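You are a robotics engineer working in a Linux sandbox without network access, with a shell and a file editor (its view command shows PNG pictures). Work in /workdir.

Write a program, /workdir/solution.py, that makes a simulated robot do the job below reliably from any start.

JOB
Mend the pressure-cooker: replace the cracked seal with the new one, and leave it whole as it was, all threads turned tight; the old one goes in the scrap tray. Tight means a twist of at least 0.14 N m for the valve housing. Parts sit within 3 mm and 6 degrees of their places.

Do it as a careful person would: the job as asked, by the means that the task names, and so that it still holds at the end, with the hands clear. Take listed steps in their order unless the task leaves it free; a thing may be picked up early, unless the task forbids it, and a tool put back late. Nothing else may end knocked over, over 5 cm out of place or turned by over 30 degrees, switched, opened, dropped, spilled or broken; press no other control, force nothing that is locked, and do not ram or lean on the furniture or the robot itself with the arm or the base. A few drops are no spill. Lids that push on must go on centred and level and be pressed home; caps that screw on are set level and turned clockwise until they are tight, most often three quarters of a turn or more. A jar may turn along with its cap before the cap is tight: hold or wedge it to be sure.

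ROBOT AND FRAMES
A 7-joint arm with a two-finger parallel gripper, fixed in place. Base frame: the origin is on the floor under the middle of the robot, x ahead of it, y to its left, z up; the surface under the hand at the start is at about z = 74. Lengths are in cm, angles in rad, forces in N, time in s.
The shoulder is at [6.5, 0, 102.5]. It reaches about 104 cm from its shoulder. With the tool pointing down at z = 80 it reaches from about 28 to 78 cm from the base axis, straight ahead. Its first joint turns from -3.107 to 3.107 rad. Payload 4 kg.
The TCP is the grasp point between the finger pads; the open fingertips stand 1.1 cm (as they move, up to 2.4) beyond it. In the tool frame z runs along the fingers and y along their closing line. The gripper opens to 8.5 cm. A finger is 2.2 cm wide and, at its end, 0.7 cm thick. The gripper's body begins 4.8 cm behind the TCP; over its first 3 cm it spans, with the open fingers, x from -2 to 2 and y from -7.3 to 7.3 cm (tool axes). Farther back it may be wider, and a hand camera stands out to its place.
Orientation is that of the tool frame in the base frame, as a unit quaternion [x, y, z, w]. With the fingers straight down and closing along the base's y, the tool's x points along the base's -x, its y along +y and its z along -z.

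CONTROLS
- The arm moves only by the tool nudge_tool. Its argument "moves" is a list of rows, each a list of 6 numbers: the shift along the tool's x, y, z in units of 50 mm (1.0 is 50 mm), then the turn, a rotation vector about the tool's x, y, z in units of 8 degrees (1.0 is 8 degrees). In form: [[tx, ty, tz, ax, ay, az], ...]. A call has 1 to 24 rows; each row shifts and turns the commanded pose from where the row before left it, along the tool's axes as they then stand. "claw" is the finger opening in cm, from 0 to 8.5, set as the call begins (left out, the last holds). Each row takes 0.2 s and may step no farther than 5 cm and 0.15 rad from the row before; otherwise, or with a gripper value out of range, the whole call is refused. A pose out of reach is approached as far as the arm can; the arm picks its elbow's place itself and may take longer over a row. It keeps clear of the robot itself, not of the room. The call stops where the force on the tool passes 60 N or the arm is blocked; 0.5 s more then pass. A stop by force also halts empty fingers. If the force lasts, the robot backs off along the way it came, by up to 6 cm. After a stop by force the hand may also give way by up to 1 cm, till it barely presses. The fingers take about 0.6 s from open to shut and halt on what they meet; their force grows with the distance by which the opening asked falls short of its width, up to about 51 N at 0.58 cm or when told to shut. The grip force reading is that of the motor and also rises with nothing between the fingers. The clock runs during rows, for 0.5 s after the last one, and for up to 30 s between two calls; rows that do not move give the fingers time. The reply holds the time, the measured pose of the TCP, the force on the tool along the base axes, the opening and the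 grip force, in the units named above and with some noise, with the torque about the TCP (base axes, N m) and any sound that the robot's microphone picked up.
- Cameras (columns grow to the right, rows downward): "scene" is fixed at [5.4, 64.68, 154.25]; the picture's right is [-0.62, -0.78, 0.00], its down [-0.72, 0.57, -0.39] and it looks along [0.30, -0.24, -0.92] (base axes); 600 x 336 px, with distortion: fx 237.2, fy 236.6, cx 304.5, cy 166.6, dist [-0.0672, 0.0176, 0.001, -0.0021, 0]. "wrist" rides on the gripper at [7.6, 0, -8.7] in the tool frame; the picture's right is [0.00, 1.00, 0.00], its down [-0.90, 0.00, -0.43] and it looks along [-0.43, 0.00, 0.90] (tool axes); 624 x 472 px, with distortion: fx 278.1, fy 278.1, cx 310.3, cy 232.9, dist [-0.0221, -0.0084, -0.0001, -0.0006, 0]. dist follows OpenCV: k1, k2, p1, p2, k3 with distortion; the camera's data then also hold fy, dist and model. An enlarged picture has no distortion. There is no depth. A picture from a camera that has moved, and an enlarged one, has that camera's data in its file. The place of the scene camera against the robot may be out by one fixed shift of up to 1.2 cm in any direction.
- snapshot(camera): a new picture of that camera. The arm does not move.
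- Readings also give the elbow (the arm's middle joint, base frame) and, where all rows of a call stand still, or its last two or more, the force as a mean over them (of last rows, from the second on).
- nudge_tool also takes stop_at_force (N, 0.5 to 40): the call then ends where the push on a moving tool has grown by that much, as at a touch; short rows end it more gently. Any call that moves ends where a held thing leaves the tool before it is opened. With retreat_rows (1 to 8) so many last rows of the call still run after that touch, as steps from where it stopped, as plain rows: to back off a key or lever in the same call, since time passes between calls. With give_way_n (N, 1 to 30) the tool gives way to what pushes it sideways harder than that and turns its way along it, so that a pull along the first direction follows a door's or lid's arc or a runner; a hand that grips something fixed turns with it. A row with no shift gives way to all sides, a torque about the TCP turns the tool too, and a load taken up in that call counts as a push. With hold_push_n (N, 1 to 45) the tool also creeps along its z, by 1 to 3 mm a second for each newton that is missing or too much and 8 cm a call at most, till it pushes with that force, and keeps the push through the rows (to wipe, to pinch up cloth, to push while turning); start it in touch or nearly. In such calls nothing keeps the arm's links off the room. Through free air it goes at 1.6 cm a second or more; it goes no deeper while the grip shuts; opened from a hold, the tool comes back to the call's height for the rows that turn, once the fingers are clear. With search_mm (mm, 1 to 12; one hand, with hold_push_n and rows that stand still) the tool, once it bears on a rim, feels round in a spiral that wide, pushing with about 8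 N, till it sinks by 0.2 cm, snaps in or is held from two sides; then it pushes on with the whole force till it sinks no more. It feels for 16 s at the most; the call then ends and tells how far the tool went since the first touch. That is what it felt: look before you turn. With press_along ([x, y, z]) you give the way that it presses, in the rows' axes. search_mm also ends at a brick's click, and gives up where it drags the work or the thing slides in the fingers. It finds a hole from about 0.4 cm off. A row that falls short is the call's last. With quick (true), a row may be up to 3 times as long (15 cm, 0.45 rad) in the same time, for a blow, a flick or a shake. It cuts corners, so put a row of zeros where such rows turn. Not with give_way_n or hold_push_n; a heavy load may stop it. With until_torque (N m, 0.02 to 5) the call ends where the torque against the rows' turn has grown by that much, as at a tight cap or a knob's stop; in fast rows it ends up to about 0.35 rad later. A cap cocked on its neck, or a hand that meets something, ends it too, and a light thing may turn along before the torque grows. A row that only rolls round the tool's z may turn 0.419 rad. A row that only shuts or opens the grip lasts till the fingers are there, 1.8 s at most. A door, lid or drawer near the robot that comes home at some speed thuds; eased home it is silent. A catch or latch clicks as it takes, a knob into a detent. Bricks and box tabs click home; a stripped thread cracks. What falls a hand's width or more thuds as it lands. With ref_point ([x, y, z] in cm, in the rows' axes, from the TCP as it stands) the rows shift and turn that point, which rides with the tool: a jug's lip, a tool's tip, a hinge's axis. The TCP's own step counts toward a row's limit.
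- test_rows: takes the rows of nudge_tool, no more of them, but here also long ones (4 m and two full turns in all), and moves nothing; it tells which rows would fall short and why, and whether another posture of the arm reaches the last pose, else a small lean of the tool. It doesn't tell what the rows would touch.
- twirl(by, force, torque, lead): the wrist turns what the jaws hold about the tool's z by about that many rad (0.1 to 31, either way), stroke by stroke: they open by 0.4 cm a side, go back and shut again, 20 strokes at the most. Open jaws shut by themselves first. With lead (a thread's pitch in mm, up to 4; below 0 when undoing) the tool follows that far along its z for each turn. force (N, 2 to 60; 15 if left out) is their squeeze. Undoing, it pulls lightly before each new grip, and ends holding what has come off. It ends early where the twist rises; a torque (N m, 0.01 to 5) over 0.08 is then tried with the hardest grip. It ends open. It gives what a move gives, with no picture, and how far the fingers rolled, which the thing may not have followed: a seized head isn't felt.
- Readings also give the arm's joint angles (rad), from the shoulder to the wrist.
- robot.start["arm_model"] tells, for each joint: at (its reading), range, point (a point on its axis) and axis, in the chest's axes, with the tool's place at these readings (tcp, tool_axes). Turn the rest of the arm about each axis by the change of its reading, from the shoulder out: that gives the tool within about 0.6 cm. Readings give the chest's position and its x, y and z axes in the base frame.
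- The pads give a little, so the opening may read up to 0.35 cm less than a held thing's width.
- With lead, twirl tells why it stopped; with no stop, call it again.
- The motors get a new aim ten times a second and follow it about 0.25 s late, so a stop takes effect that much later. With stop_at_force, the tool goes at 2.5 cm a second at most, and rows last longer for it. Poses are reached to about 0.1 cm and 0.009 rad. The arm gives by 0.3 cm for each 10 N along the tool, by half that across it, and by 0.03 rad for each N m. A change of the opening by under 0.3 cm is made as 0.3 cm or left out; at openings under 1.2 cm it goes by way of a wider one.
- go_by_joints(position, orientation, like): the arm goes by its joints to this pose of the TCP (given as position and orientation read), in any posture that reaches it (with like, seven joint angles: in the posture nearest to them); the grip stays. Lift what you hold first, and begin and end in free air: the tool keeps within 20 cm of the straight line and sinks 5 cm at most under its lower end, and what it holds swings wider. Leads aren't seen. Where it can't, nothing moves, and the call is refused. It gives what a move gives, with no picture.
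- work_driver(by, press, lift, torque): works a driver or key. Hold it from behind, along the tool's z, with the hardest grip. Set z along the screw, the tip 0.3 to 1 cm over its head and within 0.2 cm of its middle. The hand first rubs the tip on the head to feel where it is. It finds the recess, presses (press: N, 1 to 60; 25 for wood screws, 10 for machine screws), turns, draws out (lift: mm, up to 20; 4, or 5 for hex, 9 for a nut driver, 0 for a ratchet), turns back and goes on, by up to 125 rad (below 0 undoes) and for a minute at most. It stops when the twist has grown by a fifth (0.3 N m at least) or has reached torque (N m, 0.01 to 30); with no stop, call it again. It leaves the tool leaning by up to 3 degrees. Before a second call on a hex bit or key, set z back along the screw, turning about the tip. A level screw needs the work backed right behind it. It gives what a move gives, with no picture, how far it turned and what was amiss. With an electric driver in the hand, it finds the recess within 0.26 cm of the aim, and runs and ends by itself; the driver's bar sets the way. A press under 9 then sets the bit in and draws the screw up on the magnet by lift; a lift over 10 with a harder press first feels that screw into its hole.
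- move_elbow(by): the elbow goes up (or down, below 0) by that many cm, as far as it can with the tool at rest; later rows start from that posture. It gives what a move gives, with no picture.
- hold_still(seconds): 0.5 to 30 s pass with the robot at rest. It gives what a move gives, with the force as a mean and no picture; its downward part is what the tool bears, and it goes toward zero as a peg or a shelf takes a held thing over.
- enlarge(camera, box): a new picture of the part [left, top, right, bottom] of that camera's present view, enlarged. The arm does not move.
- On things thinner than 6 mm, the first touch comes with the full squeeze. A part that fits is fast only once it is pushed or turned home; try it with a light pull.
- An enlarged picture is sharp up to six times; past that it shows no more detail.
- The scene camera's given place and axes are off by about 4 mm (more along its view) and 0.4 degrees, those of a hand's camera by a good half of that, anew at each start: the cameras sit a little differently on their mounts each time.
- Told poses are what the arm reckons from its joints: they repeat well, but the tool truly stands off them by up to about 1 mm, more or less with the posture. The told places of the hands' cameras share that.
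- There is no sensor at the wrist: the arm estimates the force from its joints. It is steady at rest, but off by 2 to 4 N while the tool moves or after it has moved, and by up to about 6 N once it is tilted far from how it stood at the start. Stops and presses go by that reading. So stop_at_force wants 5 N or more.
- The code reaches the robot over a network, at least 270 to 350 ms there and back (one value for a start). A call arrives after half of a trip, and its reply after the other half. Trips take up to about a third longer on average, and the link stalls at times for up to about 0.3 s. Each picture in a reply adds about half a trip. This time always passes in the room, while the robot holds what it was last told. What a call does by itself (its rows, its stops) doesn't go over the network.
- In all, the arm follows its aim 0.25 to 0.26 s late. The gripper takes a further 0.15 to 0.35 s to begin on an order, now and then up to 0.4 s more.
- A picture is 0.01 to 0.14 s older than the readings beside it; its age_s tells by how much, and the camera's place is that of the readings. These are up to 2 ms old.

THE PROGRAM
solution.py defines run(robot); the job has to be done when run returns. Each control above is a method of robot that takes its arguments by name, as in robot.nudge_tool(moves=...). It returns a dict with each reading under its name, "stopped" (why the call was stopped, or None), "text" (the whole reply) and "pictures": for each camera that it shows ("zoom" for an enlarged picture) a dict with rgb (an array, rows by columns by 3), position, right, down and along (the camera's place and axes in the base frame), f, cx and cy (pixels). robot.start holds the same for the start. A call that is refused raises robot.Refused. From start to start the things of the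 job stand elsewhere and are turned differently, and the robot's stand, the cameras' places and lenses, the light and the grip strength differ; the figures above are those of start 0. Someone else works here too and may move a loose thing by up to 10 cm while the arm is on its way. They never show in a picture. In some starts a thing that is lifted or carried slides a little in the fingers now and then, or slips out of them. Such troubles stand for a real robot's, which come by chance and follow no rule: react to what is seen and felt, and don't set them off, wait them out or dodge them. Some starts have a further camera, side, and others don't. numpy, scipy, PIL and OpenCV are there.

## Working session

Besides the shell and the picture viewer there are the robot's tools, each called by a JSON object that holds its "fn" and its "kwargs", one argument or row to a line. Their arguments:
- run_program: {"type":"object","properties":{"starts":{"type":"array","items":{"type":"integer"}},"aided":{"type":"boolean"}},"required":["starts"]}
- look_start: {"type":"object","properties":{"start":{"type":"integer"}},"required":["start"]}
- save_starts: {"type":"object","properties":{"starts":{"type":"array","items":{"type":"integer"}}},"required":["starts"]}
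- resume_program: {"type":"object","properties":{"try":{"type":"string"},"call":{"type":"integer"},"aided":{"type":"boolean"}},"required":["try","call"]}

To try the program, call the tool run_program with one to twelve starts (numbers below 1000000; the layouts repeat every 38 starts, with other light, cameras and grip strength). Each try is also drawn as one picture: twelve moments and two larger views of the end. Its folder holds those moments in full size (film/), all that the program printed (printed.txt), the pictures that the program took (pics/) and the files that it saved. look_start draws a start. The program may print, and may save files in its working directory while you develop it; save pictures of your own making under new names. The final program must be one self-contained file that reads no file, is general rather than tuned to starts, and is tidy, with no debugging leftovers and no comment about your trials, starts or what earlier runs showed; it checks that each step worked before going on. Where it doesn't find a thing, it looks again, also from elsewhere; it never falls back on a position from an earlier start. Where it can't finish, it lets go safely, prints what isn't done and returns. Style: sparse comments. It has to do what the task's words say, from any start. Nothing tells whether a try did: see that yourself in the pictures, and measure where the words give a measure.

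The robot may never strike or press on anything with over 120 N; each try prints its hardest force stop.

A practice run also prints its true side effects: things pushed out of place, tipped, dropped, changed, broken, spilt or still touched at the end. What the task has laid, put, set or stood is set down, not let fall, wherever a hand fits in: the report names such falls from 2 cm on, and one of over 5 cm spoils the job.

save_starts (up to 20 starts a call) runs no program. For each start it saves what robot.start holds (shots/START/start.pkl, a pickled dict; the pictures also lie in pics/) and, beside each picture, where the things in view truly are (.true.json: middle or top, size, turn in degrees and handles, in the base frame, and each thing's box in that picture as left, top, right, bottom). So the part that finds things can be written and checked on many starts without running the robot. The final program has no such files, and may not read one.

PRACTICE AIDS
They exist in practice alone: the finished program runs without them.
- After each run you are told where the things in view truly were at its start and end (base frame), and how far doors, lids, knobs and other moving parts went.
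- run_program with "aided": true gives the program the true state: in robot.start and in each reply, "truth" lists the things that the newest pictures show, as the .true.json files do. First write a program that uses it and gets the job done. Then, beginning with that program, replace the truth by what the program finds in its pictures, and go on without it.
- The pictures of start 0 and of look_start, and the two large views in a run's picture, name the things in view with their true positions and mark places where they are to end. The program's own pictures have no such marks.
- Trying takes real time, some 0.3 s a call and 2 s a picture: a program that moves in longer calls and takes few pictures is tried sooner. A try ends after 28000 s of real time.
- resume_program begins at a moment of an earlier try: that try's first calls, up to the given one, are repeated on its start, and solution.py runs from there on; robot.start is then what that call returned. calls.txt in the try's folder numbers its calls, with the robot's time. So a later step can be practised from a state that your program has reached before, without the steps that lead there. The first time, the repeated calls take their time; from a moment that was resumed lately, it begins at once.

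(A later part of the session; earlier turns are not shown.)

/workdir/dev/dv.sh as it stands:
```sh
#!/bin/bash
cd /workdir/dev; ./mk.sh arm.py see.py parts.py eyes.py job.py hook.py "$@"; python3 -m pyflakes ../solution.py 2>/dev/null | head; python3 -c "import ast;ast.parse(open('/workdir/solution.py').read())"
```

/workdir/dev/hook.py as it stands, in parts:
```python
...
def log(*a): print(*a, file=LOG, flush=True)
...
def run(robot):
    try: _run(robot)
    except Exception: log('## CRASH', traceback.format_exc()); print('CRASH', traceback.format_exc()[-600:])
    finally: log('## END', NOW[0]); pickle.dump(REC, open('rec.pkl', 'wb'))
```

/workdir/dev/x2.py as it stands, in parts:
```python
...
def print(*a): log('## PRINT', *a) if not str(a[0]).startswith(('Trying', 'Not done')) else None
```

```bash
cd /workdir/dev && sed -i "s/^def log(\*a): .*/def log(*a): LOG.write(' '.join(map(str, a)) + '\\\\n'); LOG.flush()/" hook.py && sed -i "s/print('CRASH', traceback.format_exc()\[-600:\])/print('CRASH')/" hook.py && grep -n "^def log" hook.py && ./dv.sh x2.py && cd /tmp && python3 -c "
import runpy; g=runpy.run_path('/workdir/solution.py'); g['log']('x',1); print(open('/tmp/log.txt').read())"
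```

```text
5:def log(*a): LOG.write(' '.join(map(str, a)) + '\n'); LOG.flush()
x 1
```

{"fn": "run_program", "kwargs": {
  "starts": [12,13,14,15,16,17],
  "aided": true
}}

```text
start 12: the program ran to its end; ended at 1985 s after 1088 calls; force stops 0; side effects: none; picture: runs/027_start12/film.png
truly, at the start (base frame, cm): pressure cooker middle [25.8, 65.5, 81.7], turned 119.0 degrees; new seal middle [45.8, 41.3, 74.4], turned 83.0 degrees; steam hood middle [28.3, 61.1, 89.2], turned 119.0 degrees; cooker scrap top [62.1, 50.0, 74.4], turned -28.0 degrees
truly, at the end (base frame, cm): pressure cooker middle [25.8, 65.4, 81.7], turned 119.0 degrees; new seal middle [49.1, 37.3, 74.4], turned -152.0 degrees; valve plunger middle [34.7, 43.1, 74.9], turned -177.0 degrees; valve housing middle [49.1, 30.9, 76.0], turned -70.0 degrees; steam hood middle [26.3, 40.2, 76.6], turned 113.0 degrees; cracked seal middle [28.2, 61.0, 88.6], turned 119.0 degrees; cooker scrap top [62.1, 50.0, 74.4], turned -28.0 degrees; scrap tray middle [62.1, 50.0, 75.3], turned -28.0 degrees

start 13: the program ran to its end; ended at 1259 s after 755 calls; force stops 0; side effects: none; picture: runs/027_start13/film.png
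truly, at the start (base frame, cm): pressure cooker middle [22.0, 64.1, 81.7], turned 94.0 degrees; new seal middle [37.0, 38.2, 74.4], turned -179.0 degrees; valve plunger middle [22.3, 59.1, 91.1], turned 94.0 degrees; steam hood middle [22.3, 59.1, 89.2], turned 94.0 degrees; cooker scrap top [47.7, 46.1, 74.4], turned -45.0 degrees
truly, at the end (base frame, cm): pressure cooker middle [21.8, 63.9, 81.7], turned 94.0 degrees; new seal middle [34.9, 40.0, 74.4], turned -26.0 degrees; valve plunger middle [34.5, 35.6, 74.9], turned -56.0 degrees; valve housing middle [51.3, 28.4, 76.0], turned 121.0 degrees; steam hood middle [23.3, 35.2, 76.6], turned 107.0 degrees; cracked seal middle [22.2, 58.9, 88.6], turned 94.0 degrees; cooker scrap top [47.7, 46.1, 74.4], turned -45.0 degrees; scrap tray middle [47.7, 46.1, 75.3], turned -45.0 degrees

start 14: the program ran to its end; ended at 1684 s after 972 calls; force stops 0; side effects: none; picture: runs/027_start14/film.png
truly, at the start (base frame, cm): pressure cooker middle [42.3, 63.3, 81.7], turned 49.0 degrees; new seal middle [51.1, 33.4, 74.4], turned -31.0 degrees; valve plunger middle [39.0, 59.6, 91.1], turned 49.0 degrees; steam hood middle [39.0, 59.6, 89.2], turned 49.0 degrees; cooker scrap top [61.5, 44.6, 74.4], turned -19.0 degrees
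truly, at the end (base frame, cm): pressure cooker middle [42.2, 63.1, 81.7], turned 49.0 degrees; new seal middle [45.9, 33.2, 74.4], turned -30.0 degrees; valve plunger middle [59.9, 15.2, 74.9], turned -129.0 degrees; valve housing middle [32.2, 36.0, 76.0], turned -145.0 degrees; steam hood middle [43.7, 39.1, 76.7], turned 140.0 degrees; cracked seal middle [38.9, 59.3, 88.6], turned 49.0 degrees; cooker scrap top [61.5, 44.6, 74.4], turned -19.0 degrees; scrap tray middle [61.5, 44.6, 75.3], turned -19.0 degrees

start 15: the program ran to its end; ended at 2374 s after 1412 calls; force stops 0; side effects: none; picture: runs/027_start15/film.png
truly, at the start (base frame, cm): pressure cooker middle [42.5, 58.2, 81.7], turned 69.0 degrees; new seal middle [68.1, 35.8, 74.4], turned -128.0 degrees; valve plunger middle [40.7, 53.5, 91.1], turned 69.0 degrees; steam hood middle [40.7, 53.5, 89.2], turned 69.0 degrees; cooker scrap top [75.4, 47.8, 74.4], turned -35.0 degrees
truly, at the end (base frame, cm): pressure cooker middle [42.5, 58.2, 81.8], turned 70.0 degrees; new seal middle [50.7, 47.4, 75.2], turned -26.0 degrees; valve plunger middle [66.7, 23.2, 74.9], turned 77.0 degrees; valve housing middle [36.5, 30.4, 76.0], turned -151.0 degrees; steam hood middle [47.7, 33.6, 76.7], turned -51.0 degrees; cracked seal middle [40.8, 53.5, 88.6], turned 70.0 degrees; cooker scrap top [75.4, 47.8, 74.4], turned -35.0 degrees

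start 16: the program ran to its end; ended at 1515 s after 937 calls; force stops 0; side effects: cooker hood on the floor; picture: runs/027_start16/film.png
truly, at the start (base frame, cm): pressure cooker middle [33.7, 56.7, 81.7], turned 82.0 degrees; new seal middle [52.8, 30.5, 74.4], turned 171.0 degrees; steam hood middle [33.1, 51.8, 89.2], turned 82.0 degrees; cooker scrap top [64.2, 42.1, 74.4], turned -134.0 degrees
truly, at the end (base frame, cm): pressure cooker middle [33.6, 56.6, 81.7], turned 83.0 degrees; new seal middle [45.8, 49.1, 74.4], turned 42.0 degrees; valve plunger middle [49.7, 30.6, 74.8], turned 139.0 degrees; valve housing middle [27.4, 33.9, 76.0], turned -138.0 degrees; cracked seal middle [33.0, 51.6, 88.6], turned 83.0 degrees; cooker scrap top [64.2, 42.1, 74.4], turned -134.0 degrees; scrap tray middle [64.2, 42.1, 75.3], turned -134.0 degrees; leaflet middle [70.4, 72.6, 87.3], turned -34.0 degrees

start 17: the program ran to its end; ended at 655 s after 357 calls; force stops 0; side effects: none; picture: runs/027_start17/film.png
truly, at the start (base frame, cm): pressure cooker middle [39.3, 56.8, 81.7], turned 116.0 degrees; new seal middle [58.0, 29.0, 74.4], turned 83.0 degrees; valve plunger middle [41.4, 52.3, 91.1], turned 116.0 degrees; steam hood middle [41.4, 52.3, 89.2], turned 116.0 degrees; cooker scrap top [67.5, 33.5, 74.4], turned -30.0 degrees
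truly, at the end (base frame, cm): pressure cooker middle [39.3, 56.6, 81.7], turned 116.0 degrees; new seal middle [20.4, 51.0, 74.4], turned 110.0 degrees; valve plunger middle [44.5, 31.2, 76.0], turned 99.0 degrees; valve housing middle [56.4, 16.1, 76.0], turned 122.0 degrees; steam hood middle [32.6, 33.4, 76.6], turned 111.0 degrees; cracked seal middle [41.5, 52.1, 88.6], turned 116.0 degrees; cooker scrap top [67.5, 33.5, 74.4], turned -30.0 degrees
```

```bash
cd /workdir/dev; wc -l arm.py see.py parts.py eyes.py job.py; ./sm.sh 027 | cut -c1-220 | head -120
```

```text
  232 arm.py
  211 see.py
  105 parts.py
  145 eyes.py
  645 job.py
 1338 total
027_start12: FAILED hood the arm did not arrive: out of reach;DROP housing t=267.2 at [37.29, 35.9, 82.43];STOOD housing in 101s tilt=0;DROP housing t=390.0 at [37.29, 35.9, 85.4];STOOD housing in 80s tilt=0;DROP plunger
027_start13: FAILED hood the arm did not arrive: out of reach;DROP housing t=270.6 at [33.17, 27.85, 82.43];t=305.0 take: the housing is not between the fingers;t=321.3 take: the housing is not between the fingers;t=340.
027_start14: DROP hood t=111.9 at [39.03, 38.58, 87.37];t=206.7 take: the hood is not between the fingers;t=358.6 clear_away: the hood does not stay where it is put;t=403.1 take: the hood is not between the fingers;t=564
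027_start15: DROP hood t=111.2 at [46.84, 32.46, 87.37];t=148.8 take: the hood is not between the fingers;t=172.4 take: something is in the way of the hood;t=196.2 take: the hood is not between the fingers;t=219.7 take: 
027_start16: DROP hood t=112.5 at [42.14, 30.85, 87.37];t=193.9 put_down: the hood has slipped out;t=229.4 grasp: the hood is out of reach;t=234.9 grasp: the hood is out of reach;t=237.5 grasp: the hood is out of reach;t
027_start17: FAILED hood the arm did not arrive: out of reach;DROP housing t=264.2 at [44.41, 30.12, 82.43];STOOD housing in 108s tilt=0;DROP housing t=395.1 at [44.41, 31.12, 85.4];t=432.9 take: the housing is not betwe
```

```bash
cd /workdir/dev; cat arm.py parts.py
```

```text
"""Replaces the seal in a pressure-cooker's valve. Lengths are in cm."""
from collections import namedtuple

import cv2
import numpy as np
from scipy import ndimage
from scipy.spatial.transform import Rotation

UP = np.array([0.0, 0.0, 1.0])
TABLE = 74.0
UPPER_ARM, FOREARM, WRIST = 42.1, 31.4, 30.95
STRETCH = 72.3           # comfortable shoulder-to-wrist distance
SIDE = 1.15              # bearing beyond which a raised arm comes near the camera mast
LEANS = (-0.55, 1.05)    # how far the hand can lean close above the table
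STILL = [0.0] * 6


class Trouble(Exception):
    """A step did not work; the state has to be looked at again."""


def unit(v):
    return np.asarray(v, float) / np.linalg.norm(v)


def wrap(angle):
    return (angle + np.pi) % (2 * np.pi) - np.pi


def at(xy, z):
    return np.array([xy[0], xy[1], z], float)


def apart(a, b):
    """Distance on the level."""
    return np.hypot(a[..., 0] - b[0], a[..., 1] - b[1])


def grid(span, step):
    x, y = np.meshgrid(*[np.arange(-span, span + step / 2, step)] * 2, indexing="ij")
    return np.stack([x, y, 0 * x], -1)


def circle(radius, count=24):
    angle = np.arange(count) * 2 * np.pi / count
    return radius * np.column_stack([np.cos(angle), np.sin(angle), 0 * angle])


def heading(angle):
    return np.array([np.cos(angle), np.sin(angle), 0.0])


def direction(v):
    return np.arctan2(v[..., 1], v[..., 0])


def turn_by(rotvec):
    return Rotation.from_rotvec(rotvec).as_matrix()


def turned(R0, R1):
    return np.arccos(np.clip((np.trace(R0.T @ R1) - 1) / 2, -1, 1))


def swing(a, b):
    """Rotation vector of the shortest turn from direction a to direction b."""
    axis = np.cross(a, b)
    sine = np.linalg.norm(axis)
    return axis * np.arctan2(sine, a @ b) / max(sine, 1e-9)


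def tip_reach(gap):
    """How far the fingertips stand beyond the TCP at this opening."""
    return np.sqrt(5.715 ** 2 - (gap / 2 - 0.52) ** 2) - 3.3


class Arm:
    def __init__(self, robot):
        self.robot = robot
        self.state = robot.start
        self.shoulder = np.array(robot.start["chest position"]) + [6.0, 0.0, 0.0]
        self.heard = ""
        self.hold = None

    def call(self, control, **args):
        try:
            reply = getattr(self.robot, control)(**args)
        except self.robot.Refused as refusal:
            raise Trouble(f"{control} was refused: {refusal}") from None
        if "position" in reply:
            self.state = reply
        self.heard += "".join(line for line in reply["text"].splitlines() if line.startswith("heard"))
        if self.hold and "left the tool" in (reply.get("stopped") or ""):
            raise Trouble(f"the {self.hold.part.name} has slipped out")
        return reply

    @property
    def p(self):
        return np.array(self.state["position"], float)

    @property
    def R(self):
        return Rotation.from_quat(self.state["orientation"]).as_matrix()

    @property
    def gap(self):
        return self.state["finger_gap"]

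    def bearing(self, p):
        return direction(p - self.shoulder)

    def stretch(self, p, R):
        return np.linalg.norm(p - WRIST * R[:, 2] - self.shoulder)

    def reaches(self, p, R, limit=STRETCH):
        """Whether the wrist is near enough and, with the elbow up, not bent too far."""
        wrist = p - WRIST * R[:, 2] - self.shoulder
        span = np.linalg.norm(wrist)
        if span > limit:
            return False
        dip = np.arccos(np.clip((FOREARM ** 2 + span ** 2 - UPPER_ARM ** 2) / (2 * FOREARM * span), -1, 1))
        slope = np.arcsin(wrist[2] / span) - dip
        return (np.cos(slope) * heading(direction(wrist)) + np.sin(slope) * UP) @ R[:, 2] > np.cos(1.93)

    def lean_out(self, p, R, limit=STRETCH):
        """R, leaned away from the robot as far as reaching p demands."""
        axis = heading(self.bearing(p) - np.pi / 2)
        for lean in np.arange(0, 1.1, 0.004):
            leaned = turn_by(axis * lean) @ R
            if self.reaches(p, leaned, limit):
                break
        return leaned

    def facing(self, p, roll=0.0, lean=0.0):
        """Fingers down, leaned toward the camera's side, which at roll 0 is away from the robot."""
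        yaw = self.bearing(p) + roll
        return np.column_stack([heading(yaw), heading(yaw - np.pi / 2), -UP]) @ turn_by([0, lean, 0])

    def split(self, p, R):
        """An orientation as its tilt from straight down and its roll."""
        tilt = swing(-UP, R[:, 2])
        return tilt, wrap(direction(turn_by(-tilt) @ R[:, 0]) - self.bearing(p))

    def roll_now(self):
        return self.split(self.p, self.R)[1]

    def rows(self, poses, step):
        rows, p0, R0 = [], self.p, self.R
        for p1, R1 in poses:
            turn = Rotation.from_matrix(R0.T @ R1).as_rotvec()
            n = int(max(np.linalg.norm(p1 - p0) / step, np.linalg.norm(turn) / 0.145)) + 1
            for i in range(n):
                shift = (R0 @ turn_by(turn * i / n)).T @ (p1 - p0) / n
                rows.append([float(v) for v in (*shift / 5, *turn / n / np.radians(8))])
            p0, R0 = p1, R1
        return rows

    def nudge(self, rows, **options):
        for i in range(0, len(rows), 24):
            reply = self.call("nudge_tool", moves=rows[i:i + 24], **options)
            if reply["stopped"] or "out of reach" in reply["text"]:
                break
        return reply

    def line(self, p, R=None, step=2.0, **options):
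        return self.nudge(self.rows([(p, self.R if R is None else R)], step), **options)

    def settle(self, p, R, within=0.06, tries=4):
        """The joints move in small steps, so the last fraction of a millimetre takes a few goes."""
        for _ in range(tries):
            miss = p - self.p
            tilt = np.linalg.norm(swing(self.R[:, 2], R[:, 2]))
            if np.hypot(*miss[:2]) < within and abs(miss[2]) < 2 * within and tilt < 0.008:
                return
            gain = 1.0 if np.linalg.norm(miss) > 0.2 else 0.6
            self.line(self.p + gain * miss, R if tilt > 0.004 else self.R, step=1.0)

    def travel(self, p, R, **options):
        """Go through free air, leaning on the way where the reach demands it."""
        p0 = self.p
        (tilt0, roll0), (tilt1, roll1) = self.split(p0, self.R), self.split(p, R)
        limit = max(STRETCH, self.stretch(p0, self.R), self.stretch(p, R)) + 0.02
        sweep = abs(roll1 - roll0) + np.linalg.norm(tilt1 - tilt0)
        count = int(max(np.linalg.norm(p - p0) / 3.0, sweep / 0.125)) + 1
        poses = []
        for s in np.linspace(0, 1, count + 1)[1:]:
            point = p0 + s * (p - p0)
            between = turn_by(tilt0 + s * (tilt1 - tilt0)) @ self.facing(point, roll0 + s * (roll1 - roll0))
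            poses.append((point, self.lean_out(point, between, limit)))
        reply = self.nudge(self.rows(poses, 4.8), **options)
        if reply["stopped"] or np.linalg.norm(self.p - p) > 1.5:
            raise Trouble(f"the arm did not arrive: {reply['stopped'] or 'out of reach'}")

    def swing_to(self, p, R):
        """By the joints, ending with the elbow up."""
        reply = self.call("go_by_joints", position=p.tolist(), orientation=Rotation.from_matrix(R).as_quat().tolist(),
                          like=[float(self.bearing(p)), 0.3, 0.0, 1.4, 0.0, 1.2, 0.0])
        if np.linalg.norm(self.p - p) > 1.5:
            raise Trouble(f"the arm did not arrive: {reply['stopped']}")

    def rise(self, z):
        """Straight up. After a hard press it takes more than one go."""
        p = at(self.p, z)
        for _ in range(3):
            if self.p[2] > z - 0.4:
                return
            self.line(p, self.lean_out(p, self.R, max(STRETCH + 0.7, self.stretch(self.p, self.R))))
        if self.p[2] < z - 1.0:
            raise Trouble("the hand does not come up")

    def grip(self, gap):
        self.nudge([STILL], claw=gap)

    def holding(self):
        """Whether something is between the fingers. The grip can slacken for a moment."""
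        for _ in range(2):
            if self.gap > 0.3 and self.state["grasp_force"] < 2.5:
                self.nudge([STILL] * 2)
        return self.gap > 0.3 and self.state["grasp_force"] >= 2.5

    def burden(self):
        return -self.nudge([STILL] * 3)["mean force"][2]

    def roll(self, angle, rate=0.24, lead=0.0, **options):
        """Turn about the tool's z (clockwise from above if positive), following a thread's lead."""
        n = int(abs(angle) / rate) + 1
        turn = [0.0] * 5 + [float(angle / n / np.radians(8))]
        rows = [turn] * n
        if lead:
            rows.insert(n // 2, [0.0, 0.0, float(lead * angle / (2 * np.pi) / 5), 0.0, 0.0, 0.0])
        return self.nudge(rows, **options)



Grip = namedtuple("Grip", "p R width opening ready crowded")    # ready: fit for going straight onto the valve
Tray = namedtuple("Tray", "middle corners")


class Part:
    """A loose part of the valve: its shape, its place on the valve and how it is gripped."""

    def __init__(self, name, shape, seat, waist, width, bite, floor, opening, claw=0.0, sag=0.0):
        self.name, self.shape = name, shape
        self.seat = seat                        # height of its foot when fitted
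        self.waist, self.width = waist, width   # where it is gripped when it stands
        self.bite, self.floor = bite, floor     # fingertips beyond the waist, and at least above the foot
        self.opening, self.claw = opening, claw
        self.sag = sag                          # slope of its axis when it lies

    def middle(self, pose):
        return pose.point(self.shape.height / 2)

    def rests(self, floor, ways):
        """The poses in which it can rest above this point: standing, upside down, or lying along one of the ways."""
        shape, poses = self.shape, [Pose(floor)]
        if self in (HOUSING, HOOD):
            poses.append(poses[0].flipped(shape.height))
        for way in ways:
            axis = way * np.cos(self.sag) - UP * np.sin(self.sag)
            poses.append(Pose(floor + (shape.radius + self.sag) * UP - way * shape.height / 2, axis))
        return poses

    def nearest_rest(self, pose, floor):
        rests = self.rests(at(self.middle(pose), floor), [heading(direction(pose.axis))])
        return max(rests, key=lambda rest: rest.axis @ pose.axis)

    def stance(self, axis):
        """Held with this axis in the tool frame: the lean for setting it down, and the quarter turns still lacking."""
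        upright = np.arctan2(axis[0], -axis[2])
        if self.shape is RING:
            upright = wrap(2 * upright - 0.5) / 2 + 0.25
        for quarters in (0, 1, -1, 2):
            lean = wrap(upright + quarters * np.pi / 2)
            if LEANS[0] - 0.3 < lean < LEANS[1] + 0.3:
                return lean, abs(quarters)

    def pinch(self, pose, R, support, corner):
        """The TCP and the width for a grip whose fingertip corners stay off the support."""
        x, z = np.meshgrid(np.linspace(-0.7, 0.7, 29), np.arange(0.1, 2.0, 0.02))

        def spare(height, up):
            return height + x * up[0] + z * up[2] - corner * abs(up[0])

        if pose.tilt < 0.6:
            waist, width, floor = self.waist, self.width, self.floor
            cost = np.abs(z - self.bite)
        else:
            _, radius, low, high = self.shape.rings[0]
            waist, width, floor = (low + high) / 2, 2 * radius, 0.15
            lean, lacking = self.stance(pose.axis @ R)
            lean = np.clip(lean, *LEANS)
            later = spare((radius if lacking == 1 else waist) - floor, [np.sin(lean), 0.0, -np.cos(lean)])
            cost = np.abs(z - 1.2) - 2 * np.minimum(later, 0)
        centre = pose.point(waist)
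        cost += 0.6 * x ** 2 - 20 * np.minimum(spare(centre[2] - support - floor, R[2]), 0)
        return centre + R @ [x.flat[cost.argmin()], 0.0, z.flat[cost.argmin()] - tip_reach(width)], width


RING = Shape([(0.62, 1.29, 0.05, 0.8), (0.66, 1.2, 0.8, 0.9)],
             [(1.32, 0.1), (1.315, 0.82), (1.24, 0.93), (0.66, 0.82), (0.645, 0.12)])
OLD_SEAL = Part("cracked seal", RING, seat=88.1, waist=0.49, width=2.55, bite=1.0, floor=0.08, opening=4.2)
NEW_SEAL = Part("new seal", RING, seat=88.1, waist=0.49, width=2.3, bite=1.0, floor=0.06, opening=4.2, claw=2.2)
PLUNGER = Part("plunger", Shape(
    [(0, 1.09, 0, 1.28), (0, 0.34, 1.28, 3.95), (0, 0.2, 3.95, 4.1)],
    [(1.11, 0), (1.14, 0.87), (1.11, 1.29), (0.36, 1.4), (0.385, 3.17), (0.385, 3.64), (0.36, 3.96), (0.195, 4.12)]),
    seat=89.0, waist=2.85, width=0.68, bite=1.26, floor=1.5, opening=3.0, sag=0.24)
HOUSING = Part("housing", Shape(
    [(0, 1.98, 0, 3.55), (0.45, 1.93, 3.55, 3.85), (0.6, 1.9, 3.85, 4.0)],
    [(1.65, 0), (2.02, 0), (2.06, 3.7), (1.96, 4.02), (0.6, 4.02), (0.48, 3.88)]),
    seat=87.1, waist=2.45, width=3.93, bite=1.58, floor=0.5, opening=6.0)
HOOD = Part("hood", Shape(
    [(0, 2.68, 0, 5.1), (0.5, 2.56, 5.1, 5.3)],
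    [(2.25, 0), (2.69, 0.09), (2.69, 5.08), (2.585, 5.3), (0.515, 5.42)]),
    seat=86.53, waist=3.45, width=5.3, bite=1.85, floor=1.0, opening=8.0)
FITTING_ORDER = (NEW_SEAL, PLUNGER, HOUSING, HOOD)

SPIGOT_FOOT, SPIGOT_TOP = 87.0, 89.5
SPIGOT = Shape([(0, 2.2, 0, 0.08), (0, 1.45, 0.08, 1.0), (0, 0.5, 1.0, 2.3), (0, 0.42, 2.3, 2.5)],
               [(2.32, 0.03), (2.21, 0.11), (1.515, 1.03), (1.25, 1.1), (0.61, 2.37), (0.445, 2.53), (0.29, 2.58)])
LID = Shape([(0, 10.6, -0.3, 0)], [(10.7, 0)])
LID_PROFILE = ([0, 3, 10.7], [87.0, 86.9, 85.7])
TRAY_FLOOR, LID_RIM = 74.4, 85.5
THREAD_START, PITCH, STROKE = 87.7, 0.2, 4.6

CLEAR = 95.0      # carried things stay above the valve
TALLEST = 102.0   # and here above everything
GOOD = 0.5        # least score of a true fit
HAND = np.array([*((x, y, z) for x in (-2.8, 2.8) for y in (-8, -4.5, 4.5, 8) for z in (-4.5, -8)),
                 *((x, y, z) for x in (6, 10) for y in (-4.5, 0, 4.5) for z in (-7, -10.5)),
                 *(rim - back * UP for rim in circle(5.5, 8) for back in (13, 19, 25))], float)


def valve_shape(parts):
    shape = SPIGOT
    for part in parts:
        shape = shape.carrying(part.shape, part.seat - SPIGOT_FOOT)
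    return shape
```

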